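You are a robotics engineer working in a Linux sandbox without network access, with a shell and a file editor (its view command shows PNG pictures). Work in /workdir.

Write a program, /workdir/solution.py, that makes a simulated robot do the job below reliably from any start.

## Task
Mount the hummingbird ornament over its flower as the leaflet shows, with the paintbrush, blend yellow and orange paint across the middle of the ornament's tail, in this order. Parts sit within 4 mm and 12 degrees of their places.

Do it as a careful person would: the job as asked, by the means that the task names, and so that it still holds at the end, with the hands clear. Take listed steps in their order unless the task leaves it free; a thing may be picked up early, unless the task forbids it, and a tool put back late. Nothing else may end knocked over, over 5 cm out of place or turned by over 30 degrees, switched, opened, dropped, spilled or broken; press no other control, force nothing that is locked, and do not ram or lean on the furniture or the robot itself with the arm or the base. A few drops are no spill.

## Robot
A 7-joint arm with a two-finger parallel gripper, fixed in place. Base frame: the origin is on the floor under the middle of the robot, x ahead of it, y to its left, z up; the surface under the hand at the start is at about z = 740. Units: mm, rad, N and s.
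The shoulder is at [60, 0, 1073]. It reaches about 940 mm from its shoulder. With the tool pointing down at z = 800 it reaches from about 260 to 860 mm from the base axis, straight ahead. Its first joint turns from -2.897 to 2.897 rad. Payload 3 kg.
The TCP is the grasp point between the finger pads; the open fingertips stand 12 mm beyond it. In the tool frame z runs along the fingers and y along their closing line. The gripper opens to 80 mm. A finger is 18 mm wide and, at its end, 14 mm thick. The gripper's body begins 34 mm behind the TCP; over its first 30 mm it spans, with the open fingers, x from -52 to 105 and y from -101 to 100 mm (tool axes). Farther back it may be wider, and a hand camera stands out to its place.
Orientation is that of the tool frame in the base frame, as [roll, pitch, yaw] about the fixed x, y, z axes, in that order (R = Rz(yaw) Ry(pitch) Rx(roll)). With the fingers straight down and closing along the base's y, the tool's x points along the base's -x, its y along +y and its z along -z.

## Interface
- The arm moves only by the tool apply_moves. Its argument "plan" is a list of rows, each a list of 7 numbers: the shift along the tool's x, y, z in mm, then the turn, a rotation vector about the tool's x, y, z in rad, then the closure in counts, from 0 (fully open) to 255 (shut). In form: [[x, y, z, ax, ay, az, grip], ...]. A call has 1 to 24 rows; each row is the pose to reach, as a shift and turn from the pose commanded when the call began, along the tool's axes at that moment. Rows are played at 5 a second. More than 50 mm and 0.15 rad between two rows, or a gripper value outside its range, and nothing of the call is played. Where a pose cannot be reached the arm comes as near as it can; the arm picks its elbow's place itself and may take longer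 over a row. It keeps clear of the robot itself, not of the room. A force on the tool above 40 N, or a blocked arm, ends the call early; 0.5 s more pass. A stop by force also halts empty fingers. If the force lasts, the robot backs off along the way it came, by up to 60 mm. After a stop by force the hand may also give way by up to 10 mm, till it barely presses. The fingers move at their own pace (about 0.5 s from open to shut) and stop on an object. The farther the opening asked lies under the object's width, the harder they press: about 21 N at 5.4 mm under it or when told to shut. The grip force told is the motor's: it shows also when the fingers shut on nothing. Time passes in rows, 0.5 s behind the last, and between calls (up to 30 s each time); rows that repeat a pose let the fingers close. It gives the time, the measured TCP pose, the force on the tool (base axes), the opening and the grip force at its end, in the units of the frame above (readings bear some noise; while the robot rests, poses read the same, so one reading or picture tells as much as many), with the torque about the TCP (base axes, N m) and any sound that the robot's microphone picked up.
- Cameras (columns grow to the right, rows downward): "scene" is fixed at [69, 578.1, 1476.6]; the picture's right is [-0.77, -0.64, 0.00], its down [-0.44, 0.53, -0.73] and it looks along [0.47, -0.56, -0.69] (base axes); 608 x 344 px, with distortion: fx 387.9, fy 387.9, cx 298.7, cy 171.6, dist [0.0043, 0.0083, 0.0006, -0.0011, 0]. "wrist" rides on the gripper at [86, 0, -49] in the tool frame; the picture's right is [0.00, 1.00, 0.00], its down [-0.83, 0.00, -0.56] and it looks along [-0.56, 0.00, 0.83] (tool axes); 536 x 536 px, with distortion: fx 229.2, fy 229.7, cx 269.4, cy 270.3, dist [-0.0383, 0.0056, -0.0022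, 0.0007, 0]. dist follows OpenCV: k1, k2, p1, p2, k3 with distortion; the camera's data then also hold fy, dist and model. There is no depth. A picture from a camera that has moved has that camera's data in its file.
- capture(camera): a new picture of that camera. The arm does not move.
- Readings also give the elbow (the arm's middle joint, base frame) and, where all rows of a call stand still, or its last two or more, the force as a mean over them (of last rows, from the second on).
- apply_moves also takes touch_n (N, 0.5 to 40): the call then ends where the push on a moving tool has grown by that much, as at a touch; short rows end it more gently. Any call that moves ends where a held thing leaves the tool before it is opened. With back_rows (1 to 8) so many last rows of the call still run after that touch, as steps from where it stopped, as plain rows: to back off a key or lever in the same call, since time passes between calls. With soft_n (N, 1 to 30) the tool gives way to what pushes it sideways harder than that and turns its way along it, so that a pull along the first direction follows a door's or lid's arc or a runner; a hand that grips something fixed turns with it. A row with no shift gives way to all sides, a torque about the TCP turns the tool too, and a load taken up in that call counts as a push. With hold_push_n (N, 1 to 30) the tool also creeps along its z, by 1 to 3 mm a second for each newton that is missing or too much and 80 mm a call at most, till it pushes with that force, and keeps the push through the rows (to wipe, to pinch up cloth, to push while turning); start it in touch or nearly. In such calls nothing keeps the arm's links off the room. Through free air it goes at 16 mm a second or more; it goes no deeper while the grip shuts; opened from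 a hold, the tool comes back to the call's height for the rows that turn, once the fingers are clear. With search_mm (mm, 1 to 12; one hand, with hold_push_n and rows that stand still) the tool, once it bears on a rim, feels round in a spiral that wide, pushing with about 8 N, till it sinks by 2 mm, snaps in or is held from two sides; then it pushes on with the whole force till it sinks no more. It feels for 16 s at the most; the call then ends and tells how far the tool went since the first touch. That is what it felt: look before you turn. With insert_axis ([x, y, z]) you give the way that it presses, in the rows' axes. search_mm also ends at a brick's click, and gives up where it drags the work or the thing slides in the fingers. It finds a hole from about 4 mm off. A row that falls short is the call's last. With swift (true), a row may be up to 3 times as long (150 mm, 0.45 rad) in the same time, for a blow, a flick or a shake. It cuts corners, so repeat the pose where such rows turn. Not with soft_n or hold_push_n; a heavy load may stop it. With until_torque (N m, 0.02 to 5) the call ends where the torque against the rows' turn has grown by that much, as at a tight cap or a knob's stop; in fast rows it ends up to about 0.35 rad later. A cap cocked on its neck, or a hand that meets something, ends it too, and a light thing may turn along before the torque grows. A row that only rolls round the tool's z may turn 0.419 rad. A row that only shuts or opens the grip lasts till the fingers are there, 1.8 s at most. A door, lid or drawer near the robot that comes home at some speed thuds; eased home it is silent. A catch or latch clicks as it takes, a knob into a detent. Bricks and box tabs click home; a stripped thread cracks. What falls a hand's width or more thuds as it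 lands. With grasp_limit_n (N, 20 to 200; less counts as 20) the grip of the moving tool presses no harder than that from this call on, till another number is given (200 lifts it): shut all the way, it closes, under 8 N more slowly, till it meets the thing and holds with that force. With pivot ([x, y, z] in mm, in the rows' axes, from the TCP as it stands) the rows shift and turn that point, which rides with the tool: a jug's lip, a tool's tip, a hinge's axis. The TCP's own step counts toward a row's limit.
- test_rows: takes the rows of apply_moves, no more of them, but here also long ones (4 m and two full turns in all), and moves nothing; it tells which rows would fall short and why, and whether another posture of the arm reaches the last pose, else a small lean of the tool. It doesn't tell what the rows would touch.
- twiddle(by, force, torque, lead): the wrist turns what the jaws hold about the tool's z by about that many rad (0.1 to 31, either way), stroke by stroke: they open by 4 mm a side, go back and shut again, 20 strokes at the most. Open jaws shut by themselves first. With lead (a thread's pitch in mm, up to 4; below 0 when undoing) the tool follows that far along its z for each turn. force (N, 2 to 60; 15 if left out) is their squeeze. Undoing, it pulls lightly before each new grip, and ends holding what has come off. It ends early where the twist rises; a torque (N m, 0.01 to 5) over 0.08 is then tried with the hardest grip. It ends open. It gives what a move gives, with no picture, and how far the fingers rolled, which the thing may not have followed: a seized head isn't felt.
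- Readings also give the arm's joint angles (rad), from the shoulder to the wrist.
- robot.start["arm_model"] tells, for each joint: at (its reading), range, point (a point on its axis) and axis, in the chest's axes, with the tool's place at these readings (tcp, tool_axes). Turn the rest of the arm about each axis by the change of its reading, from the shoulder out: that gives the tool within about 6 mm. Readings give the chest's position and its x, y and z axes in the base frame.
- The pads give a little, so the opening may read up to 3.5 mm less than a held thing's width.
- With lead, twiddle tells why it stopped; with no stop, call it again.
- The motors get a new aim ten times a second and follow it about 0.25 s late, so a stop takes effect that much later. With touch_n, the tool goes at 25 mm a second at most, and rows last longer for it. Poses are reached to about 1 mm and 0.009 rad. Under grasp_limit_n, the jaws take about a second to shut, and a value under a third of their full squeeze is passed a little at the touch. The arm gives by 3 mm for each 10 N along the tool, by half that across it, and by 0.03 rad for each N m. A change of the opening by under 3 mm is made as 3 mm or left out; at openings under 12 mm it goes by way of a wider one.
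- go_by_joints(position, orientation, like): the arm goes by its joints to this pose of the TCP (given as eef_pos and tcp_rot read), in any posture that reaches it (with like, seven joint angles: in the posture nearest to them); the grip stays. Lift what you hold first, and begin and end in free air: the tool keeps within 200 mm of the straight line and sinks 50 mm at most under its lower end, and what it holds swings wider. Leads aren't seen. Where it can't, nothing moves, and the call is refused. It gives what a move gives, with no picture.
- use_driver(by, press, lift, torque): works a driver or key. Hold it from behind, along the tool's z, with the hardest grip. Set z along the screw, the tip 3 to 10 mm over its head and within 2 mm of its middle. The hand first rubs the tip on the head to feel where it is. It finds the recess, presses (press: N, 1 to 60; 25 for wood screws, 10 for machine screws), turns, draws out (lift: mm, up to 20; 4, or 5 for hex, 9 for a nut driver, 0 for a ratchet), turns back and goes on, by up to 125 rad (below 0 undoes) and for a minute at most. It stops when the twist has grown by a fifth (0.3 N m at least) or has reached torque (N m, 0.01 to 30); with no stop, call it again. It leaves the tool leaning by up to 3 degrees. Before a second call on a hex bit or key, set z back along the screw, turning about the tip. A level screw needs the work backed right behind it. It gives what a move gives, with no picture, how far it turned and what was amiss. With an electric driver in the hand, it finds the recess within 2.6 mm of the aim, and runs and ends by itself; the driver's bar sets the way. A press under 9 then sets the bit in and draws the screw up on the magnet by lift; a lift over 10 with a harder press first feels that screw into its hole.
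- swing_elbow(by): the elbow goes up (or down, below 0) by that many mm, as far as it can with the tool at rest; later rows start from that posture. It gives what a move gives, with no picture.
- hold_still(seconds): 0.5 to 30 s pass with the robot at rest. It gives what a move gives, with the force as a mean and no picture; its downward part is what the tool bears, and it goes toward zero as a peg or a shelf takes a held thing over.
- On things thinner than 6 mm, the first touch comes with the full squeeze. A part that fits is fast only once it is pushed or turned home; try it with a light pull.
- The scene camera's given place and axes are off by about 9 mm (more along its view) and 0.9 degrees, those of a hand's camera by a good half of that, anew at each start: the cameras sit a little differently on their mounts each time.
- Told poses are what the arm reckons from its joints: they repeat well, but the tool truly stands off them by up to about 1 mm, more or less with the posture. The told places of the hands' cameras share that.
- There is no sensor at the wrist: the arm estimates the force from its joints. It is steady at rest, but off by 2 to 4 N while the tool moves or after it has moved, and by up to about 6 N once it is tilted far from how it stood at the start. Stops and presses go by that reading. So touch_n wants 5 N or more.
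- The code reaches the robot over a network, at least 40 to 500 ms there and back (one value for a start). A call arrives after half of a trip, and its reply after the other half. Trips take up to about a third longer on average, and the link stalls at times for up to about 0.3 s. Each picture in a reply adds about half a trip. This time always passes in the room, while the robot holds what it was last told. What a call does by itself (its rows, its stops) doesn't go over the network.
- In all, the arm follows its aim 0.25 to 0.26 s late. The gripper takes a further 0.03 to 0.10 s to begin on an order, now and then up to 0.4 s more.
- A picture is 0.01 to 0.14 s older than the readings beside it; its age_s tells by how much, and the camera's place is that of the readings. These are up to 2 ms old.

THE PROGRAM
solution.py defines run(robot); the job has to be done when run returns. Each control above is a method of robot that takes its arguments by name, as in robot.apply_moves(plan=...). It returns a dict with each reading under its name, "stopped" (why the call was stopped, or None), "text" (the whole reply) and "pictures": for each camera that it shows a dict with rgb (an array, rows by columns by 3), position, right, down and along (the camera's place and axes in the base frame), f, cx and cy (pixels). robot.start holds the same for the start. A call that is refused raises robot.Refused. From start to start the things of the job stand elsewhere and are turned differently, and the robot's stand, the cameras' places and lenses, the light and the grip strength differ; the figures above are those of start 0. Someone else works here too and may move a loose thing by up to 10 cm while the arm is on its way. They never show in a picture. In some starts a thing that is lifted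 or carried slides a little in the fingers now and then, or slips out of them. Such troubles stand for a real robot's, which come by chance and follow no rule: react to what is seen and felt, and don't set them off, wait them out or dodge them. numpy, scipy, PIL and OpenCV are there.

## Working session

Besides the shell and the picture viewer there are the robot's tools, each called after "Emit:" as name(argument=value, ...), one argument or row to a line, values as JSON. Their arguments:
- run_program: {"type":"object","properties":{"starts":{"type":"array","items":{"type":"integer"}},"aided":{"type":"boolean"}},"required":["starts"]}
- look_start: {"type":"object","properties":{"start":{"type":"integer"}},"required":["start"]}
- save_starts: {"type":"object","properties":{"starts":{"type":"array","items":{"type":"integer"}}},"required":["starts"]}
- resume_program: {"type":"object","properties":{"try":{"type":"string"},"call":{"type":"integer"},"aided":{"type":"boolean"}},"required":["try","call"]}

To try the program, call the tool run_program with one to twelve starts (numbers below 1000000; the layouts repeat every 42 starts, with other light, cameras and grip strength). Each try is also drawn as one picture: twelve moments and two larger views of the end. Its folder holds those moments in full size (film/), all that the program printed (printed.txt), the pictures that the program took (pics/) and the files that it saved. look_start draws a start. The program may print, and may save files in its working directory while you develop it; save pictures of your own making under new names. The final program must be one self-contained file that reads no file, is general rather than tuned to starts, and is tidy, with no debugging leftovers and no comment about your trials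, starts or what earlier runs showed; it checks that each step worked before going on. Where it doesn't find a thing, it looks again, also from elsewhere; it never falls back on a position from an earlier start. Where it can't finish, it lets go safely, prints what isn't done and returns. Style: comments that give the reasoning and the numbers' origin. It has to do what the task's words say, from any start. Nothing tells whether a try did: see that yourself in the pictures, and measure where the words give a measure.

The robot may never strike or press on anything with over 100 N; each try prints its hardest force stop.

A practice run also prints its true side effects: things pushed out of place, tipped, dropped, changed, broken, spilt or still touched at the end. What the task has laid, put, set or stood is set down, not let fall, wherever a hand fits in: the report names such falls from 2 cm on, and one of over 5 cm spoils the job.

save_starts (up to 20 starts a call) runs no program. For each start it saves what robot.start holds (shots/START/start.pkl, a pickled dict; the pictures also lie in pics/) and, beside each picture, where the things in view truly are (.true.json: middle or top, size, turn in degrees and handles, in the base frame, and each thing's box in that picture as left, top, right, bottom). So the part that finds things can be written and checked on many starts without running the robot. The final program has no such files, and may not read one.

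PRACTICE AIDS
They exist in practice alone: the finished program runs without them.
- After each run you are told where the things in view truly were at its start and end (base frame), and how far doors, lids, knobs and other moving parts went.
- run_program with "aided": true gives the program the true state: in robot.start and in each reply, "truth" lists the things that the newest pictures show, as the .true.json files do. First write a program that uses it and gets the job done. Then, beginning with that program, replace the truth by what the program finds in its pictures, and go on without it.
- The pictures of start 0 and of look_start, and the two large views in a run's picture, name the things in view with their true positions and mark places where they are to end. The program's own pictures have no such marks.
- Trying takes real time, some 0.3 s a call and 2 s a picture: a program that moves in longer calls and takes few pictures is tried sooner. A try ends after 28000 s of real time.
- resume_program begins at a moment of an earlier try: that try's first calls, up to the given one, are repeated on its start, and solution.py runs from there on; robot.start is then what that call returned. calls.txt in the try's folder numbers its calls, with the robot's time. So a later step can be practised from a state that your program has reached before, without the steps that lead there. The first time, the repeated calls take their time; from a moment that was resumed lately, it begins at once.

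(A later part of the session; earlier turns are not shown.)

```bash
cd /workdir; cat src/80_mount.py
```

```text
# ---------------------------------------------------------------------------------------------
# Mounting the parts
# ---------------------------------------------------------------------------------------------

HOVER = 12.0        # from this high the camera sees under the part to the mouth of its seat
# The seats have 1 mm of play, so tries 0.8 mm apart leave no gap. The tries reach farther along
# the camera's view, where a picture tells least.
TRIES = sorted(grid(np.arange(-3, 4) * 0.8, np.arange(-2, 3) * 0.8, 0), key=lambda p: math.hypot(p[0], 1.4 * p[1]))


class Assembler(Handler):
    def seat_pose(self, name, height=0.0):
        """Where a part belongs, or so much farther up its holder. The holder's measured pose
        gives the place, the plinth the turn."""
        seat = SEATS[name]
        T = self.scene.poses[seat.holder] @ shift(z=height) @ seat.place
        return T if seat.holder == "plinth" else pose(T[:3, 3], (self.seat_pose(seat.holder) @ seat.place)[:3, :3])

    def tool_at(self, name, way, height):
        return self.seat_pose(name, height) @ way @ inverse(self.grip)

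    def height_over_seat(self, name, way):
        return (self.arm.pose @ self.grip @ inverse(way))[2, 3] - self.seat_pose(name)[2, 3]

    def ways_in(self, name, grasp, points, margin=2.0):
        """How a part can be mounted with a grasp, the cheapest first: (cost, turn, height of the
        release). The palm may meet the stem before a leaf is down; the leaf then slides the rest."""
        ways, seat = [], SEATS[name]
        for way in seat.turns:
            T = self.seat_pose(name) @ way @ grasp.tool
            if T[2, 2] > 0.1 or clearance(shift(z=seat.travel + HOVER + 10) @ T, grasp.width, points) < margin + 2:
                ways.append((math.inf, way, 0))
                continue
            ways.append(min(((pose_cost(shift(z=early) @ T, grasp, points, margin) + 0.05 * early, way, early)
                             for early in ((0, 3, 6, 9, 12) if SHAPES[name] is LEAF else (0,))),
                            key=lambda option: option[0]))
        if name == "flower":
            # Its eight petals do not tell how its square socket lies, so two turns are needed.
            pairs = [[a, b] for a, b in zip(ways, ways[1:] + ways[:1])]
            return sorted(min(pairs, key=lambda pair: pair[0][0] + pair[1][0]), key=lambda option: -option[0])
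        return [min(ways, key=lambda option: option[0])]

    def mounting_use(self, name):
        points, costs = self.scene.cloud(name), {}

        def use(grasp):
            key = grasp.tool.tobytes()
            if key not in costs:
                costs[key] = self.ways_in(name, grasp, points)[0][0]
            return costs[key]

        return use

    def sight(self, name, views, T, spread, starts):
        """Fits a thing near a pose; returns its pose and the share of its outline that is seen.

        Parallel edges are easily taken for each other, so the fit is begun from several sides:
        from the pose itself, and from each of the starts (changes of it) both ways."""
        hiding = self.scene.known(name) + self.load(views[-1])
        fits = [fit(views, SHAPES[name], T, spread, T, hiding, (4, 3, 2, 2), start)
                for start in [np.zeros(6), *starts, *np.negative(starts)]]
        return max([(fits[0][0], fits[0][1] + 0.04)] + fits[1:], key=lambda option: option[1])

    def sight_plinth(self, view):
        T, support = self.sight("plinth", [view], self.scene.poses["plinth"], (2, 2, 0, 0, 0, 0.03), 4 * np.eye(6)[:2])
        if support > 0.6:
            self.scene.note("plinth", T)
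        return support > 0.6

    def sight_holder(self, name, view):
        """Updates plinth and holder from the picture that also shows the held part, so that the
        camera's remaining error is the same for both. False if the holder's top is not seen."""
        scene, holder = self.scene, SEATS[name].holder
        if not self.sight_plinth(view):
            self.find("plinth")
            raise Setback("the plinth was not where it had been")
        if holder == "plinth":
            return True
        whole = in_sight(view, apply(scene.poses[holder], SHAPES[holder].marks[-1]), self.load(view)).all()
        if whole:
            # Post and stem have 1 mm of play in holes 16 mm deep, so they may lean by 3.5 degrees.
            T, support = self.sight(holder, [view], self.seat_pose(holder), (0.5, 0.5, 0, 0.03, 0.03, 0.05),
                                    0.04 * np.eye(6)[3:5])
        else:
            T, support = self.sight(holder, [view], scene.poses[holder], (0.3, 0.3, 0, 0.008, 0.008, 0.02), [])
        if support > 0.6:
            scene.poses[holder] = T
        return whole and support > 0.6

    def approach(self, name, way):
        """Stops high up and to one side, where the held part cannot hide its holder."""
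        high, room = self.tool_at(name, way, SEATS[name].travel + 45), self.room()
        aside = unit(np.cross(Z, apply(high, self.arm.mount.told[:3, 3]) - high[:3, 3]))
        self.go(max((pose(side * aside) @ high for side in (35, -35)), key=lambda T: min(room(T), 30) - strain(T)))
        view = self.look()
        self.check_grip(view)
        if not self.sight_holder(name, view):
            self.confirm(SEATS[name].holder)
        self.go(self.tool_at(name, way, SEATS[name].travel + HOVER + 5))

    def align(self, name, way):
        """Brings the held part over the mouth of its seat; returns the tool's pose."""
        for _ in range(5):
            view = self.look()
            self.check_grip(view)
            self.sight_holder(name, view)
            goal = self.tool_at(name, way, SEATS[name].travel + HOVER)
            distance, angle = difference(view.tool @ self.grip, goal @ self.grip)
            if distance < 1.2 and angle < 1.5 * DEG:
                return view.tool
            if min(map(self.room(), line(view.tool, goal, 8))) < 2:
                raise Regrip(f"the {name} has turned too far in the fingers")
            self.arm.slide(goal, 4, view.tool)
        raise Setback(f"the {name} could not be lined up")

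    def try_mouth(self, name, way, offset, origin):
        """Lowers the part through the mouth of its seat. If it meets the rim, it comes back up
        and the height of that touch is returned."""
        arm, travel = self.arm, SEATS[name].travel
        over, inside = (pose(offset) @ self.tool_at(name, way, travel + h) for h in (3, -8))
        # At 0.8 mm a row, the arm's lag adds only some 3 N to a touch.
        arm.play(line(origin, over, 2.5, 0.06) + line(over, inside, 0.8), origin, touch_n=6)
        if arm.gap < EMPTY:
            raise Setback(f"the {name} has slipped out")
        height = self.height_over_seat(name, way) - travel
        if height < -6.5:       # more than a picture misjudges the height by
            return None
        arm.slide(shift(z=3 - min(height, 0)) @ arm.pose, 1.5)
        return height

    def enter(self, name, ways):
        """Finds the seat's mouth by eye, and where that misses, by feel; returns the way that fits."""
        arm, travel = self.arm, SEATS[name].travel
        self.approach(name, ways[0][1])
        for offsets in (TRIES[:1], TRIES[:5], TRIES[5:13]):
            for _, way, early in ways:
                origin = self.align(name, way)
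                for offset in offsets:
                    sight = turn(heading(apply(origin, arm.mount.told[:3, 3]) - origin[:3, 3]) * Z)
                    touch = self.try_mouth(name, way, apply(sight, offset), origin)
                    if touch is None:
                        return way, early
                    view = arm.look()
                    origin = view.tool
                    # The touch tells how far from the camera the part is, which no picture does.
                    felt = (arm.pose @ self.grip)[2, 3] - touch if abs(touch) < 4.5 else None
                    self.check_grip(view, felt if len(offsets) == 1 else None)
                arm.slide(shift(z=HOVER - 3) @ arm.pose, 4)
        raise Regrip(f"the {name} does not find its seat")

    def push_home(self, name, way, early):
        """Down along the holder, which now guides the part: till it bears, or to the release height."""
        for force in (7, 12):
            left = self.height_over_seat(name, way)
            if left > early + 2.5:
                down = self.seat_pose(name, early or -4)[:3, 3] - self.seat_pose(name, left)[:3, 3]
                self.arm.slide(pose(down) @ self.arm.pose, 1.5, touch_n=force)
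        engaged = SEATS[name].travel - self.height_over_seat(name, way)
        if engaged < min(9.0, 0.65 * SEATS[name].travel):
            self.lift(engaged + 5)      # let go here, it might topple
            raise Setback(f"the {name} does not go down into its seat")

    def confirm(self, name):
        """Looks whether a part sits in its seat. If not, it and what rests on it count as loose."""
        scene, views, T, support = self.scene, [], None, 0.0
        for side in (None, 70, -70, 0, 120):
            view = (self.look() if side is None else
                    self.look_at(apply(self.seat_pose(name), SHAPES[name].middle), 150, 50, side))
            if not self.sight_plinth(view):
                if side is not None:
                    self.find("plinth")     # someone may have moved it
                    views = []
                continue
            views.append(view)
            T, support = self.sight(name, views, self.seat_pose(name), (1, 1, 3, 0.05, 0.05, 0.1), 2 * np.eye(6)[:3])
            distance, angle = difference(T, self.seat_pose(name))
            # The task's 4 mm and 12 degrees, less what one picture, or several, may be off.
            if support > 0.6 and distance < 2.5 + 0.3 * len(views) and angle < (8 + 0.7 * len(views)) * DEG:
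                scene.poses[name] = self.seat_pose(name)
                scene.mounted += [name] * (name not in scene.mounted)
                return
        scene.poses[name] = T if support > 0.6 else self.seat_pose(name)
        scene.mounted = [part for part in scene.mounted if name not in (part, SEATS[part].holder)]
        raise Setback(f"the {name} does not sit in its place")

    def mount(self, name):
        if self.held not in (None, name):
            self.lay_aside(self.mounting_use(self.held))
        if self.held is None:
            self.fetch(name, self.mounting_use(name))
        try:
            ways = self.ways_in(name, self.present_grasp(), self.scene.cloud(), 0.3)
            if ways[0][0] == math.inf:
                raise Regrip(f"the {name} cannot be mounted as it is held")
            way, early = self.enter(name, ways)
        except Regrip:
            self.lay_aside(self.mounting_use(name))
            raise
        self.push_home(name, way, early)
        self.let_go()
        self.confirm(name)
```

```bash
cd /workdir; cat src/10_geom.py src/20_room.py src/60_arm.py
```

```text
import collections
import functools
import itertools
import math

import cv2
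import numpy as np
from scipy.spatial import ConvexHull, KDTree
from scipy.spatial.transform import Rotation

# Lengths are in mm, angles in rad, and a pose is a 4 x 4 matrix in the base frame.
DEG = math.pi / 180
TABLE = 740.0
X, Y, Z = np.eye(3)


class Setback(Exception):
    """A step did not work out; the caller may look again and retry."""


class Regrip(Setback):
    """The held thing has to be put down and taken anew."""


# ---------------------------------------------------------------------------------------------
# Geometry
# ---------------------------------------------------------------------------------------------

def unit(v):
    v = np.asarray(v, float)
    return v / np.maximum(np.linalg.norm(v, axis=-1, keepdims=True), 1e-12)


def pose(p=(0, 0, 0), rotation=None):
    T = np.eye(4)
    T[:3, 3] = p
    if rotation is not None:
        T[:3, :3] = rotation
    return T


def shift(x=0.0, y=0.0, z=0.0):
    return pose((x, y, z))


def turn(vector):
    return pose(rotation=cv2.Rodrigues(np.asarray(vector, float))[0])


def inverse(T):
    return pose(-T[:3, :3].T @ T[:3, 3], T[:3, :3].T)


def apply(T, points):
    return np.asarray(points, float) @ T[:3, :3].T + T[:3, 3]


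def rotvec(T):
    return Rotation.from_matrix(T[:3, :3]).as_rotvec()


def difference(A, B):
    """Distance and angle between two poses."""
    return np.linalg.norm(A[:3, 3] - B[:3, 3]), np.linalg.norm(rotvec(inverse(A) @ B))


def between(A, B, share):
    T = A @ turn(share * rotvec(inverse(A) @ B))
    T[:3, 3] = A[:3, 3] + share * (B[:3, 3] - A[:3, 3])
    return T


def line(A, B, step, turn_step=0.1):
    """Poses from A (left out) to B, at most a step apart."""
    distance, angle = difference(A, B)
    n = max(1, math.ceil(distance / step), math.ceil(angle / turn_step))
    return [between(A, B, k / n) for k in range(1, n + 1)]


def heading(v):
    return math.atan2(v[1], v[0])


def angle_between(a, b):
    return math.atan2(np.linalg.norm(np.cross(a, b)), np.dot(a, b))


def wrap(angle):
    return (angle + math.pi) % (2 * math.pi) - math.pi


def frame(p, z_axis, y_axis):
    """The pose at p with this z axis and a y axis as near as possible to the given one."""
    z = unit(z_axis)
    x = unit(np.cross(y_axis, z))
    return pose(p, np.c_[x, np.cross(z, x), z])


# Fingers straight down, camera on the side of the base's -x.
DOWN = pose(rotation=np.diag([-1.0, 1.0, -1.0]))


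# ---------------------------------------------------------------------------------------------
# Kinematics. The link lengths are those of robot.start["arm_model"], turned back to zero
# readings. The third joint is held at zero, which is the elbow-up posture.
# ---------------------------------------------------------------------------------------------

SHOULDER = np.array([60.0, 0.0, 1073.0])
UPPER, FORE, ELBOW_OFFSET, WRIST_OFFSET, WRIST_TO_TCP = 316.0, 384.0, 82.5, 88.0, 207.0
# Inside the joints' ranges, and clear of the stretched elbow (0.467) and straight wrist (0).
JOINT_LOW = np.array([-2.6, -1.0, -1.0, 0.55, -2.4, 0.22, -3.55])
JOINT_HIGH = np.array([2.6, 1.65, 1.0, 2.92, 2.4, 3.0, 1.98])
# Work is planned within those limits; corrections and routes may pass them by this much.
JOINT_SLACK = np.array([0.1, 0.1, 0.1, 0.05, 0.1, 0.1, 0.08])


def forward(q):
    T = pose(SHOULDER) @ turn(q[0] * Z) @ turn(q[1] * Y) @ turn(q[2] * Z)
    T = T @ shift(ELBOW_OFFSET, 0, UPPER) @ turn(q[3] * Y) @ shift(-ELBOW_OFFSET, 0, FORE)
    T = T @ turn(q[4] * Z) @ turn(q[5] * Y) @ shift(-WRIST_OFFSET, 0, WRIST_TO_TCP)
    return T @ turn(q[6] * Z)


def posture(T):
    """Joint angles, elbow and wrist centre for a tool pose; None if it is out of reach.

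    The wrist centre stands off the tool's axis towards the forearm, and the forearm's
    direction follows from the wrist centre, so the two are iterated."""
    upper, fore = math.hypot(UPPER, ELBOW_OFFSET), math.hypot(FORE, ELBOW_OFFSET)
    upper_kink, fore_kink = math.atan2(ELBOW_OFFSET, UPPER), math.atan2(ELBOW_OFFSET, FORE)
    z = T[:3, 2]
    hub = T[:3, 3] - WRIST_TO_TCP * z - SHOULDER
    side = -unit(hub - (hub @ z) * z)
    for _ in range(20):
        wrist = hub + WRIST_OFFSET * side
        reach, q1 = np.linalg.norm(wrist), heading(wrist)
        cosine = (reach ** 2 - upper ** 2 - fore ** 2) / (2 * upper * fore)
        bend = math.acos(max(-1.0, min(1.0, cosine)))
        lean = (math.acos(wrist[2] / reach)
                - math.atan2(fore * math.sin(bend), upper + fore * math.cos(bend)))
        q2, q4 = lean - upper_kink, bend + upper_kink + fore_kink
        out = np.array([math.cos(q1), math.sin(q1), 0.0])
        forearm = math.sin(q2 + q4) * out + math.cos(q2 + q4) * Z
        change = -unit(forearm - (forearm @ z) * z) - side
        if change @ change < 1e-8:
            break
        side = unit(side + 0.8 * change)
    else:
        return None
    across = np.array([-out[1], out[0], 0.0])
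    q5 = math.atan2(z @ across, z @ (math.cos(q2 + q4) * out - math.sin(q2 + q4) * Z))
    q6 = math.acos(max(-1.0, min(1.0, forearm @ z)))
    middle = (JOINT_LOW[6] + JOINT_HIGH[6]) / 2
    q7 = middle + wrap(math.atan2(-side @ T[:3, 1], side @ T[:3, 0]) - middle)
    q = np.array([q1, q2, 0.0, q4, q5, q6, q7])
    if (q < JOINT_LOW - JOINT_SLACK).any() or (q > JOINT_HIGH + JOINT_SLACK).any():
        return None
    return q, SHOULDER + upper * (math.sin(lean) * out + math.cos(lean) * Z), SHOULDER + wrist


def strain(T):
    """Grows from zero as a pose nears a joint's end, the stretched elbow or a straight wrist."""
    found = posture(T)
    if found is None:
        return math.inf
    q = found[0]
    margin = np.minimum(q - JOINT_LOW, JOINT_HIGH - q)
    return float(np.sum(np.maximum(0, 1 - margin / 0.35) ** 2) + 0.2 * max(0.0, abs(q[4]) - 0.8)
                 + 10 * (margin < 0).any())


# ---------------------------------------------------------------------------------------------
# Keeping clear. Things are clouds of surface points, the hand is a set of boxes in the tool
# frame (low and high corner, from its outline in the scene camera), the arm a few capsules.
# ---------------------------------------------------------------------------------------------

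HAND_BOXES = [[(-23, -102, -108), (23, 102, -34)],     # body
              [(-53, -17, -80), (-23, 17, -38)],       # block on its back
              [(23, -8, -95), (72, 8, -62)],           # camera stalk
              [(70, -15, -76), (106, 15, -44)],        # camera
              [(-46, -90, -150), (46, 100, -100)]]     # last link with its lug and cable
CORNER_BITS = np.array([[i, j, k] for i in (0, 1) for j in (0, 1) for k in (0, 1)])


def finger_boxes(gap):
    boxes = []
    for low, high in [((-9, gap / 2, -8), (9, gap / 2 + 14, 12)),
                      ((-11, gap / 2 + 1, -34), (11, gap / 2 + 25, -8))]:
        boxes += [[low, high], [(low[0], -high[1], low[2]), (high[0], -low[1], high[2])]]
    return boxes


def box_distance(boxes, points):
    """Least distance of the points from the boxes; below zero where one is inside."""
    if not len(points):
        return 100.0
    boxes = np.asarray(boxes, float)
    out = np.maximum(boxes[:, None, 0] - points, points - boxes[:, None, 1])
    return (np.linalg.norm(np.maximum(out, 0), axis=2) + np.minimum(out.max(2), 0)).min()


def height_of(boxes, T):
    """Height of the boxes' lowest corner over the table."""
    boxes = np.asarray(boxes, float)
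    corners = boxes[:, :1] + CORNER_BITS * (boxes[:, 1:] - boxes[:, :1])
    return apply(T, corners)[..., 2].min() - TABLE


def capsule_distance(a, b, radius, points):
    distance = min(a[2], b[2]) - TABLE
    if len(points):
        share = np.clip((points - a) @ (b - a) / ((b - a) @ (b - a)), 0, 1)
        distance = min(distance, np.linalg.norm(points - a - share[:, None] * (b - a), axis=1).min())
    return distance - radius


def clearance(T, gap, points, load=None, table_under_fingers=True):
    """The least room around hand, arm and load; -inf where the pose is out of reach.

    load is the held thing's (shape, pose in the tool frame)."""
    found = posture(T)
    if found is None:
        return -math.inf
    _, elbow, wrist = found
    local = apply(inverse(T), points)
    local = local[(np.abs(local - (25, 0, -30)) < (140, 150, 170)).all(1)]
    fingers = finger_boxes(gap)
    room = [box_distance(HAND_BOXES + fingers, local),
            height_of(HAND_BOXES + (fingers if table_under_fingers else []), T)]
    if load is not None:
        shape, grip = load
        room += [box_distance(shape.boxes, apply(inverse(grip), local)),
                 apply(T @ grip, shape.corners)[:, 2].min() - TABLE]
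    hub = T[:3, 3] - WRIST_TO_TCP * T[:3, 2]
    # The forearm's shell passes the wrist on one side, up to 130 mm from its centre.
    aside = 72 * unit(np.cross(T[:3, 2], wrist - hub))
    high = points[points[:, 2] > min(hub[2], wrist[2]) - 170]
    for a, b, radius in [(hub + 60 * T[:3, 2], hub - 45 * T[:3, 2], 50),
                         (wrist - aside, wrist + aside, 58), (wrist, elbow, 70),
                         (wrist - aside, elbow, 55), (wrist + aside, elbow, 55)]:
        room.append(capsule_distance(a, b, radius, high))
    return min(room)


def joint_path(start, goal):
    """Tool poses along the straight way between two postures, a row's length apart."""
    poses, last = [], forward(start)
    for share in np.linspace(0, 1, 2 + int(40 * np.abs(goal - start).max())):
        T = forward(start + share * (goal - start))
        distance, angle = difference(last, T)
        if distance > 24 or angle > 0.09:
            poses.append(T)
            last = T
    return poses + [forward(goal)]


def find_route(start, goal, room):
    """Poses that lead from start to goal with room(pose) to spare all the way; None if none do.

    The way is up, across and down, as low as it may be. Where that is blocked, as by the
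    leaflet, it goes by a pose drawn in towards the robot."""
    def ramp(T, height):
        top = shift(z=max(0.0, height - T[2, 3])) @ T
        poses = line(T, top, 20) if top[2, 3] > T[2, 3] else []
        least = min(room(T), 12) - 2.5
        return (top, poses) if room(top) >= 18 and all(room(P) >= least for P in poses) else (None, [])

    for drawn_in in (False, True):
        for height in (0, 830, 870, 910, 950, 1000, 1060):
            (a, up), (b, down) = ramp(start, height), ramp(goal, height)
            if a is None or b is None:
                continue
            stops = [posture(a)[0], posture(b)[0]]
            if drawn_in:
                stops[1:1] = [np.array([q[0], 0, 0, 2.0, 0, 1.14, q[6]]) for q in stops]
            across = [T for p, q in zip(stops, stops[1:]) for T in joint_path(p, q)]
            if all(room(T) >= 18 for T in across):
                return up + across + down[-2::-1] + ([goal] if down else [])
    return None


# ---------------------------------------------------------------------------------------------
# The arm
# ---------------------------------------------------------------------------------------------

class Arm:
    """Moves are given as poses in the base frame and sent as rows from the measured pose."""

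    def __init__(self, robot):
        self.robot = robot
        self.reading = robot.start
        self.closure = 0
        self.mount_samples = []
        self.mount = Mount(inverse(self.pose) @ told_camera(robot.start["pictures"]["wrist"]))

    @property
    def pose(self):
        return pose(self.reading["eef_pos"], Rotation.from_euler("xyz", self.reading["tcp_rot"]).as_matrix())

    @property
    def gap(self):
        return float(self.reading["finger_gap"])

    @property
    def force(self):
        return np.array(self.reading["contact_force"], float)

    def play(self, poses, origin=None, **options):
        """Plays the poses, one a row. False if a touch, a force or the arm's reach ended it.

        origin is the present pose where a picture has told it better than the readings do."""
        for first in range(0, len(poses), 24):
            here = inverse(self.pose if origin is None else origin if first == 0 else poses[first - 1])
            rows = [[*map(float, (here @ T)[:3, 3]), *map(float, rotvec(here @ T)), self.closure]
                    for T in poses[first:first + 24]]
            self.reading = self.robot.apply_moves(plan=rows, **options)
            if self.reading["stopped"] or "out of reach" in self.reading["text"]:
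                return False
        return True

    def slide(self, goal, step=20.0, origin=None, **options):
        return self.play(line(self.pose if origin is None else origin, goal, step), origin, **options)

    def set_gap(self, gap, **options):
        self.closure = int(round(255 * (1 - min(max(gap, 0), 80) / 80)))
        self.play([self.pose], **options)

    def wait(self):
        self.reading = self.robot.hold_still(seconds=1.0)

    def go(self, goal, room):
        route = find_route(self.pose, goal, room)
        if route is None:
            raise Setback("no free way for the arm")
        if not self.play(route):
            raise Setback("the arm was stopped on its way")
        self.keep_elbow_up(room)

    def keep_elbow_up(self, room):
        """The arm's own choice of elbow drifts; bring it back to the posture planned with."""
        found = posture(self.pose)
        if found is not None and np.linalg.norm(found[1] - self.reading["elbow"]) > 70 and room(self.pose) > 15:
            try:
                self.reading = self.robot.go_by_joints(
                    position=self.reading["eef_pos"], orientation=self.reading["tcp_rot"],
                    like=found[0].tolist())
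            except self.robot.Refused:
                pass

    def look(self):
        picture = self.robot.capture(camera="wrist")["pictures"]["wrist"]
        if not self.mount.calibrated:
            # eef_pos is noisy by some tenths of a mm, so the told mount is averaged.
            self.mount_samples.append(inverse(self.pose) @ told_camera(picture))
            samples = np.array(self.mount_samples)
            self.mount.told = pose(samples[:, :3, 3].mean(0),
                                   Rotation.from_matrix(samples[:, :3, :3]).mean().as_matrix())
        return View(picture, self.mount, self.gap)

    def aimed_at(self, target, distance, azimuth, tilt):
        """The tool pose whose camera sees the target along a line tilted towards the azimuth."""
        T = turn(azimuth * Z) @ turn((math.acos(self.mount.told[2, 2]) - tilt) * Y) @ DOWN
        T[:3, 3] = np.asarray(target) - apply(T @ self.mount.told, (0, 0, distance))
        return T
```

```bash
cd /workdir; cat src/70_scene.py src/72_grasps.py dev/trace.py; cat dev/x2.py; cat dev/res.py
```

```text
# ---------------------------------------------------------------------------------------------
# Where things are
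# ---------------------------------------------------------------------------------------------

# In the order in which they are looked for: what is found no longer misleads the later ones.
SHAPES = {"leaflet": LEAFLET, "plinth": PLINTH, "block": BLOCK, "post": POST, "stem": STEM,
          "dish": DISH, "rest": REST, "brush": BRUSH, "flower": FLOWER, "lower leaf": LEAF,
          "upper leaf": LEAF, "bird": BIRD}
ALWAYS_FLAT = ("leaflet", "plinth", "block", "dish", "rest")
GOOD = 0.62         # quality: true poses reach 0.7 to 1, false ones stay under 0.55


def upright(T):
    return T[2, 2] > math.cos(6 * DEG)


class Scene:
    def __init__(self, fixed_camera):
        self.poses = {}
        self.mounted = []       # the parts that ride on the plinth
        self.table = None
        self.fixtures = balls((*fixed_camera, 70))

    def known(self, *but):
        return [(SHAPES[name], T) for name, T in self.poses.items() if name not in but]

    def cloud(self, *but):
        return np.vstack([self.fixtures] + [apply(T, shape.cloud) for shape, T in self.known(*but)])

    def middle(self, name):
        return apply(self.poses[name], SHAPES[name].middle)

    def note(self, name, T):
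        if name == "brush":
            # It is round, so the roll about its length is chosen with its y level.
            T = pose(T[:3, 3], frame(T[:3, 3], T[:3, 0], np.cross(Z, T[:3, 0]))[:3, [2, 1, 0]] * (1, 1, -1))
        if name == "plinth" and self.mounted:
            # With its holes filled it looks the same both ways round; nobody turns it that far.
            if T[:3, 0] @ self.poses[name][:3, 0] < 0:
                T = T @ turn(math.pi * Z)
            for part in self.mounted:
                self.poses[part] = T @ inverse(self.poses[name]) @ self.poses[part]
        self.poses[name] = T

    def on_table(self, points, margin=10):
        return (points[:, :2] @ self.table.equations[:, :2].T + self.table.equations[:, 2]).max(1) < -margin

    def ground(self, place):
        """The height of what a thing at this place would lie on."""
        tops = [T[2, 3] + SHAPES[name].corners[:, 2].max() for name, T in self.poses.items()
                if name in ("plinth", "block")
                and (np.abs(apply(inverse(T), place))[:2] < SHAPES[name].corners.max(0)[:2]).all()]
        return max(tops, default=TABLE)

    def seek(self, name, views, centre=SHOULDER, reach=1150):
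        """Searches the views for a thing within reach of a centre; returns pose and quality."""
        shape, evidence = SHAPES[name], Evidence(views, self.known(name))
        height = TABLE + (60 if name == "leaflet" else min(shape.middle[2], 15) + 3)
        places = blobs(evidence, shape, centre, reach, height, self.on_table, 6 if name == "leaflet" else 4)
        # Height and tilt only show in several views of a calibrated camera.
        solid = len(views) > 1 and views[0].mount.calibrated
        if name == "brush":
            # It lies on the table, or up to 9 mm higher and 7 degrees askew on dish or rest.
            return search(evidence, shape, places, shift(z=TABLE + 9), FLAT + 0.3 * solid * (FREE - FLAT))
        found = [search(evidence, shape, places, self.poses.get(name, shift(z=TABLE)), FLAT)]
        places = [place + (self.ground(place) - TABLE) * Z for place in places[:2]]
        if solid and name not in ALWAYS_FLAT:
            found += [search(evidence, shape, [place], shift(z=place[2] - height) @ rest, FLAT)
                      for place in places for rest in rests_of(shape)]
        T, quality = max(found, key=lambda option: option[1])
        # The bird rests on whichever tips meet the table, and a fallen part may lean on something.
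        if (name == "bird" and len(views) > 1) or (solid and name not in ALWAYS_FLAT and quality < 0.82):
            other, other_quality = search(evidence, shape, places)
            if other_quality > quality + 0.04:
                return other, other_quality
        return T, quality

    def chart(self, views):
        """Finds all things in the overview pictures, well enough to keep clear of them."""
        self.table = table_outline(Evidence(views))
        self.poses = {}
        for name in SHAPES:
            if name in self.poses:
                continue
            T, quality = self.seek(name, views)
            # Until the camera is calibrated, the edges of several views do not quite meet.
            if quality > GOOD - 0.15:
                self.note(name, T)
                if name == "block":
                    self.stock_block(Evidence(views))

    def stock_block(self, evidence):
        """The block is the same both ways round, but for the post and the stem in it."""
        slots = {"post": POST_IN_BLOCK, "stem": STEM_IN_BLOCK}
        ways = [self.poses["block"] @ turn(angle * Z) for angle in (0, math.pi)]
        T = max(ways, key=lambda T: sum(evidence.agreement(SHAPES[n], T @ slots[n]) for n in slots))
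        self.poses["block"] = T
        for name, slot in slots.items():
            if evidence.agreement(SHAPES[name], T @ slot) > 0.15:
                self.poses[name] = T @ slot

    def add_wall(self):
        """Takes the table's edge behind the leaflet for a wall."""
        back = self.poses["leaflet"][:3, 1]
        corners = cv2.boxPoints(cv2.minAreaRect(self.table.points[self.table.vertices].astype(np.float32)))
        k = np.argmax((corners + np.roll(corners, -1, 0)) @ back[:2])
        edge = np.linspace(corners[k], corners[(k + 1) % 4], 70)
        wall = [np.c_[edge, np.full(len(edge), z)] for z in np.arange(TABLE, 1300, 25)]
        self.fixtures = np.vstack([self.fixtures] + wall)

    def watch(self, view, hiding=()):
        """Follows things that someone has moved: those that this view shows to be gone."""
        evidence = Evidence([view])
        for name, T in list(self.poses.items()):
            shape = SHAPES[name]
            points = apply(T, shape.patches[0][1])
            if name in self.mounted + ["leaflet"] or np.linalg.norm(points[0] - view.camera[:3, 3]) > 450:
                continue
            visible = in_sight(view, points, self.known(name) + list(hiding))
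            if visible.mean() > 0.6 and evidence.at(shape.colour, points[visible]).mean() < 0.5:
                found, quality = self.seek(name, [view], self.middle(name), 130)
                if quality > GOOD + 0.1:
                    self.note(name, found)


# ---------------------------------------------------------------------------------------------
# How each part may be held, and where it goes
# ---------------------------------------------------------------------------------------------

# tool: the tool's pose in the part's frame, once the fingers are shut.
Grasp = collections.namedtuple("Grasp", "tool width opening cost skew", defaults=[0.0])
MOVING_ONLY = 3.0   # grasps of this cost are not firm enough for mounting
APPROACH = 45.0     # the hand comes in, and leaves, along its fingers over this length
EMPTY = 1.2         # the opening reads less than this on nothing; a wing is 3 mm thick
GRIP_FORCE = 25.0   # more than the jaws give; asking for a limit makes them close gently


def entry(grasp):
    """The tool's pose in the part's frame before the fingers shut."""
    return grasp.tool @ shift(z=3) @ turn(grasp.skew * X) @ shift(z=-3)


def grasps_at(shape, centre, closing, width, cost=0.0, depths=(0, 4), depth_cost=0.04):
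    """All ways to pinch a shape at one spot: from all round the closing line, with the camera
    on either side, and with the spot some depths out from the TCP towards the fingertips."""
    found = []
    opening = max(width + 12, 18)
    fingers = finger_boxes(opening) + finger_boxes(width + 6)
    start = np.cross(closing, X if abs(unit(closing)[0]) < 0.7 else Y)
    for side, roll, depth in itertools.product((1, -1), range(0, 360, 10), depths):
        tool = frame(centre, start, side * np.asarray(closing)) @ turn(roll * DEG * Y) @ shift(z=-depth)
        points = apply(inverse(tool), shape.cloud)
        if (box_distance(HAND_BOXES, points) > 3 and box_distance(fingers, points) > 0.5
                and all(box_distance(fingers[:4], points + back * Z) > 1 for back in (12, 24, 36))):
            found.append(Grasp(tool, width, opening, cost + depth_cost * (depth - depths[0])))
    return found


def bird_grasps():
    """Best is a wing near its root, where it is broad and a push on the peg has little lever.
    Head, tail and peg serve to move it, where it lies so that no wing can be had."""
    def normal(plate):
        return np.linalg.svd(plate - plate.mean(0))[2][2]

    tail = np.array(TAIL)[:, :3]
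    found = (grasps_at(BIRD, (20, 0, 31), Y, 19, MOVING_ONLY, (3, 6))
             + grasps_at(BIRD, tail.mean(0), normal(tail), 3, MOVING_ONLY, (2, 7))
             + grasps_at(BIRD, tail.mean(0), Y, 21, MOVING_ONLY + 0.5, (2, 7))
             + [g for d in (X, Y) for g in grasps_at(BIRD, 7 * Z, d, 5, MOVING_ONLY, (4, 8))])
    for wing, out in itertools.product(np.array([RIGHT_WING, LEFT_WING])[..., :3], (0.35, 0.55)):
        spot = (1 - out) * wing[[1, 6]].mean(0) + out * wing[[3, 4, 5]].mean(0)
        found += grasps_at(BIRD, spot, normal(wing), 3, (out - 0.35) / 2, (0, 4, 9))
    return found


def brush_grasps():
    """The bristles are on the camera's side. Only the handle's line of contact with the pads
    keeps the brush from pivoting, so it should be long."""
    found, along = [], np.linspace(-15, 15, 61)[:, None] * X
    for x, lean, depth in itertools.product((10, 22, -2, -14), (0, 10, 20, 30), np.arange(3, 12.5, 1.0)):
        tool = shift(x) @ turn((math.pi - lean * DEG) * Y) @ turn(math.pi * Z) @ shift(z=-depth)
        contact = apply(inverse(tool), along + x * X)
        length = 0.5 * np.sum((np.abs(contact[:, 0]) < 9) & (contact[:, 2] < 11))
        if length > 8:
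            found.append(Grasp(tool, 10, 20, abs(x - 10) / 80 + (19 - length) / 20 + 0.04 * depth))
    return found


@functools.cache
def grasps_of(shape):
    """Post and stem are held as low as leaves their top in the camera's view. The greater depths
    are for parts that lie on the table. The widths are the openings read when holding each part."""
    level = [np.array([math.cos(a), math.sin(a), 0]) for a in np.arange(8) * math.pi / 8]
    if shape is POST:
        return [g for d in (X, Y) for z, cost in [(68, 0), (78, 0.2)]
                for g in grasps_at(shape, z * Z, d, 14, cost, (0, 7, 10, 13))]
    if shape is STEM:
        return [g for d in (X, Y) for z, cost in [(46, 0), (56, 0.2), (22, 0), (12, 0.2)]
                for g in grasps_at(shape, z * Z, d, 8, cost, (0, 9.5, 13, 17))]
    if shape is LEAF:
        # Along the leaf, one finger stands over the blade, which then cannot droop. A leaf on its
        # edge is taken by the faces with the hole.
        return (grasps_at(shape, 8 * Z, Y, 16, 0.1, (5.5, 7.5, 9.5, 12), 0.15)
                + grasps_at(shape, 9 * Z, X, 16, 0, (8, 9.5, 11), 0.15)
                + grasps_at(shape, 5 * Z, Y, 16, MOVING_ONLY, (7, 10, 13))
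                + grasps_at(shape, 6.5 * Z, Z, 13, MOVING_ONLY, (7, 10, 13)))
    if shape is FLOWER:
        return ([g for d in level[1::2] for g in grasps_at(shape, 27 * Z, d, 42, 0, (0, 3, 6))]
                + [g for d in level for g in grasps_at(shape, 6 * Z, d, 20, 0.5, (6, 9))])
    return bird_grasps() if shape is BIRD else brush_grasps()


@functools.cache
def skew_grasps_of(shape):
    """Grasps on wing or tail that come in askew; the closing fingers turn the bird straight."""
    found = []
    for grasp, angle in itertools.product(grasps_of(shape), (-24, -12, 12, 24)):
        if grasp.width == 3:
            skewed = grasp._replace(opening=24, cost=MOVING_ONLY + grasp.cost + abs(angle) / 20, skew=angle * DEG)
            points = apply(inverse(entry(skewed)), shape.cloud)
            if all(box_distance(HAND_BOXES + finger_boxes(24), points + back * Z) > 1 for back in (0, 15, 30)):
                found.append(skewed)
    return found


def fits_over_table(T, grasp):
    return T[2, 2] < 0.1 and height_of(HAND_BOXES, T) > 4 and height_of(finger_boxes(grasp.opening), T) > 0.7


def pose_cost(T, grasp, points, margin=2.0):
    """The cost of gripping or letting go at this tool pose; inf if the hand cannot."""
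    if not fits_over_table(T, grasp) or posture(shift(z=60) @ T) is None:
        return math.inf
    least, worst = math.inf, 0.0
    for back in (0, 15, 30, APPROACH):
        there = T @ shift(z=-back)
        room = clearance(there, grasp.opening, points, table_under_fingers=False)
        if room < margin + 2 * (back == APPROACH):
            return math.inf
        least, worst = min(least, room), max(worst, strain(there))
    return worst + 0.5 * angle_between(T[:3, 2], -Z) ** 2 + 0.06 * max(0.0, 7 - least)


# holder: what it goes into or onto. place: its seat in the holder's frame, as the leaflet shows.
# travel: how far it slides from the first contact to the seat. turns: what leaves it the same.
Seat = collections.namedtuple("Seat", "holder place travel turns")
HOLE_DEPTH, FLOWER_SOCKET, POST_SOCKET = 16.0, 12.0, 17.5
QUARTERS = [turn(k * 90 * DEG * Z) for k in range(4)]
END_OVER_END = shift(z=STEM_LENGTH) @ turn(math.pi * X)
SEATS = {
    "post": Seat("plinth", shift(*POST_HOLE, PLINTH_TOP - HOLE_DEPTH), HOLE_DEPTH, QUARTERS),
    "stem": Seat("plinth", shift(*STEM_HOLE, PLINTH_TOP - HOLE_DEPTH), HOLE_DEPTH,
                 QUARTERS + [T @ END_OVER_END for T in QUARTERS]),
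    "lower leaf": Seat("stem", shift(z=HOLE_DEPTH), STEM_LENGTH - HOLE_DEPTH, [np.eye(4)]),
    "upper leaf": Seat("stem", shift(z=HOLE_DEPTH + LEAF_HEIGHT) @ turn(-90 * DEG * Z),
                       STEM_LENGTH - HOLE_DEPTH - LEAF_HEIGHT, [np.eye(4)]),
    "flower": Seat("stem", shift(z=STEM_LENGTH - FLOWER_SOCKET), FLOWER_SOCKET,
                   [turn(k * 45 * DEG * Z) for k in range(8)]),
    "bird": Seat("post", shift(z=POST_LENGTH - POST_SOCKET), POST_SOCKET, [np.eye(4)]),
}

import pickle,time
LOG=[]; TAG=['survey']; T0=time.time()
np.set_printoptions(precision=2,suppress=True,linewidth=170)
TN={'leaflet':'leaflet','plinth':'slate plinth','block':'drying block','post':'oak post','stem':'flower stem','dish':'paint dish','rest':'brush rest','brush':'paintbrush','flower':'clay flower','lower leaf':'clay leaf','upper leaf':'clay leaf','bird':'hummingbird ornament'}
JOB=[None]
def f6(T): return f"{T[:3,3].round(2).tolist()} {(rotvec(T)/DEG).round(1).tolist()}"
class Spy:
    def __init__(s,r): s.r=r; s.n=0; s.start=r.start; s.Refused=r.Refused
    def __getattr__(s,k):
        f=getattr(s.r,k)
        def g(**kw):
            s.n+=1; r=f(**kw)
            if k=='capture':
                j=JOB[0]
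                if kw['camera']=='wrist' and j: LOG.append(dict(tag=TAG[0],n=s.n,pic=r['pictures']['wrist'],last={k:x for k,x in j.arm.reading.items() if k not in('pictures','truth')},truth=r.get('truth'),poses=dict(j.scene.poses),held=j.held,grip=j.grip,error=j.arm.mount.error.copy(),told=j.arm.mount.told.copy(),mounted=list(j.scene.mounted),table=None if j.scene.table is None else j.scene.table.points[j.scene.table.vertices],fixtures=j.scene.fixtures,colour=j.arm.mount.table_colour,extra={k:(tuple(x) if k=='grasp' and x else x) for k,x in vars(j).items() if k in('grasp','home')}))
            else:
                o={a:b for a,b in kw.items() if a not in('plan','position','orientation','like','insert_axis')}
                if 'grasp_limit_n' in o or 'hold_push_n' in o or (r['stopped'] and ('as much as was asked' not in r['stopped'] or TAG[0][:6]!='insert')) or 'out of reach' in r['text']:
                    print(f"    #{s.n} {k if k!='apply_moves' else len(kw['plan'])} {o} -> z{r['eef_pos'][2]:.1f} gap{r['finger_gap']} F{r['contact_force']} {str(r['stopped'])[:70] if r['stopped'] else ''}"+(' OUT OF REACH' if 'out of reach' in r['text'] else '')+(' | '+r['text'].split('\n')[0][:260] if 'search_mm' in kw else ''))
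            return r
        return g
def wrapm(cls,name,before=None,after=None):
    f=getattr(cls,name)
    def g(self,*a,**k):
        x=before(self,*a,**k) if before else None
        r=f(self,*a,**k)
        if after: after(self,r,x,*a,**k)
        return r
    setattr(cls,name,g)
def terr(name,T):
    ts=[t for t in (LOG[-1]['truth'] or []) if t['name']==TN[name]]
    if not ts: return ''
    c=apply(T,SHAPES[name].middle); t=min(ts,key=lambda t:np.linalg.norm(c-t['centre']))
    return f"truth d{(c-t['centre']).round(1).tolist()} yaw{t['yaw']} tilt{t['tilt']} z{t['foot_top_z']}"
def tag(t): TAG[0]=t
wrapm(Finder,'__init__',after=lambda s,r,x,rob: JOB.__setitem__(0,s))
wrapm(Finder,'overview',before=lambda s: (tag('survey'),print('  overview p',len(LOG))),after=lambda s,r,x: tag('plinth'))
wrapm(Finder,'get_bearings',after=lambda s,r,x: print('bearings',len(LOG),'cam',f6(s.arm.mount.error),'missing',[n for n in SHAPES if n not in s.scene.poses]))
wrapm(Finder,'find',before=lambda s,n,*a: tag('find '+n),after=lambda s,r,x,n,*a: print(f'found {n} p{len(LOG)-1}',s.scene.middle(n).round(0).tolist(),f'tilt {angle_between(s.scene.poses[n][:3,2],Z)/DEG:.0f}',terr(n,s.scene.poses[n])))
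wrapm(Handler,'take',before=lambda s,n,g: (tag('take '+n),print(f'  take {n} #{s.arm.robot.n} at',g.tool[:3,3].round(1).tolist(),'z',g.tool[:3,2].round(2).tolist(),'y',g.tool[:3,1].round(2).tolist())))
wrapm(Handler,'put_down',before=lambda s,T: (tag('put '+s.held),print(f'  PUT DOWN {s.held} #{s.arm.robot.n}',f6(T))))
Q=[0]
wrapm(HeldPart,'fit',after=lambda s,r,x,*a: Q.__setitem__(0,r[1]))
def gl(s,x,v,*a):
    d=s.grip@inverse(x); print(f'    grip p{len(LOG)-1} q{Q[0]:.2f}',d[[0,2],3].round(1).tolist(),round(rotvec(d)[1]/DEG,1),terr(s.held,v.tool@s.grip),'felt' if a and a[0] else '')
wrapm(Handler,'check_grip',before=lambda s,*a: s.grip,after=lambda s,r,x,*a: gl(s,x,*a))
wrapm(Assembler,'enter',before=lambda s,n,w: (tag('insert '+n),print(f'  insert {n} #{s.arm.robot.n}',[(round(c,1),e) for c,_,e in w])))
wrapm(Assembler,'sight_plinth',before=lambda s,v: s.scene.poses['plinth'],after=lambda s,r,x,v: (not r or difference(x,s.scene.poses['plinth'])[0]>1.5) and print('    PLINTH',r,f6(inverse(x)@s.scene.poses['plinth'])))
wrapm(Assembler,'sight',after=lambda s,r,x,n,*a: n!='plinth' and print(f'    sight {n} p{len(LOG)-1} {r[1]:.2f}',f6(inverse(s.seat_pose(n))@r[0]),terr(n,r[0]) if TAG[0][:4]=='conf' else ''))
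wrapm(Assembler,'try_mouth',after=lambda s,r,x,n,w,o,*a: print(f'    try #{s.arm.robot.n}',o[:2].round(1).tolist(),'IN' if r is None else f'rim {r:.1f}'))
wrapm(Assembler,'push_home',after=lambda s,r,x,n,w,e: print(f'    home at {s.height_over_seat(n,w):.1f} F{s.arm.force[2]}'))
wrapm(Assembler,'confirm',before=lambda s,n: tag('confirm '+n))
wrapm(Scene,'watch',before=lambda s,*a: dict(s.poses),after=lambda s,r,x,*a: [print('    WATCH moved',n,round(difference(x[n],s.poses[n])[0])) for n in x if x[n] is not s.poses[n]])
_run=run
def run(robot):
    try: _run(Spy(robot))
    finally:
        pickle.dump(LOG,open('log.pkl','wb')); print('pictures',len(LOG),'real',round(time.time()-T0),'robot',JOB[0].arm.reading['time_s'])

def _run(robot):
    job=restored(Painter,robot); s=job.scene; arm=job.arm
    for c in STROKES:
        tag('paint '+c); job.paint(c)
    job.put_brush_back()
    print('home',f6(job.brush_home),f6(s.poses['brush']))
    tag('end'); job.look_at(apply(s.poses['bird'],(-24,0,36)),100,10)
    job.look_at(s.middle('brush')+50*s.poses['brush'][:3,0],130,20)
# res.py RUN CALL -> dev/state.py: what the program knew at the last picture before that call
__name__='x'
exec(open('/workdir/dev/v3.py').read())
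import base64,zlib
V=load2(sys.argv[1]); call=int(sys.argv[2])
later=[v for v in V if v.l['n']>call]; l=(later[0] if later else V[-1]).l
if 'table' in V[-1].l: table,fix=V[-1].l['table'],V[-1].l['fixtures']
else:
    S=Scene((69,578,1476)); S.table=table_outline(Evidence(V[:13])); S.poses=dict(l['poses']); S.add_wall(); table,fix=S.table.points[S.table.vertices],S.fixtures
st=dict(poses={k:T.tolist() for k,T in l['poses'].items()},mounted=l['mounted'],held=l['held'],grip=None if l['grip'] is None else l['grip'].tolist(),error=l['error'].tolist(),told=l['told'].tolist(),table=table.tolist(),fixtures=fix.round().tolist(),colour=V[0].mount.table_colour.tolist(),extra=l.get('extra'))
print('state of call',l['n'],'held',l['held'],'mounted',l['mounted'])
open('dev/state.py','w').write(f'''
import base64,zlib
STATE=pickle.loads(zlib.decompress(base64.b64decode({base64.b64encode(zlib.compress(pickle.dumps(st)))!r})))
def restored(cls,robot):
    S=STATE; robot.start=dict(robot.start); robot.start['pictures']={{'wrist':robot.r.capture(camera='wrist')['pictures']['wrist'],'scene':{{'position':(69,578,1476)}}}}
    job=cls(robot); s,m=job.scene,job.arm.mount
    s.poses={{k:np.array(T) for k,T in S['poses'].items()}}; s.mounted=S['mounted']; s.table=ConvexHull(S['table']); s.fixtures=np.array(S['fixtures'])
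    m.error,m.told,m.calibrated,m.table_colour=np.array(S['error']),np.array(S['told']),True,np.array(S['colour'])
    job.arm.closure=255 if S['held'] else int(round(255*(1-min(80,job.arm.gap)/80)))
    if S['held']: job.held,job.grip=S['held'],np.array(S['grip'])
    if S['extra']:
        for k,x in S['extra'].items(): setattr(job,k,Grasp(*x) if k=='grasp' and x else x)
    return job
''')
```

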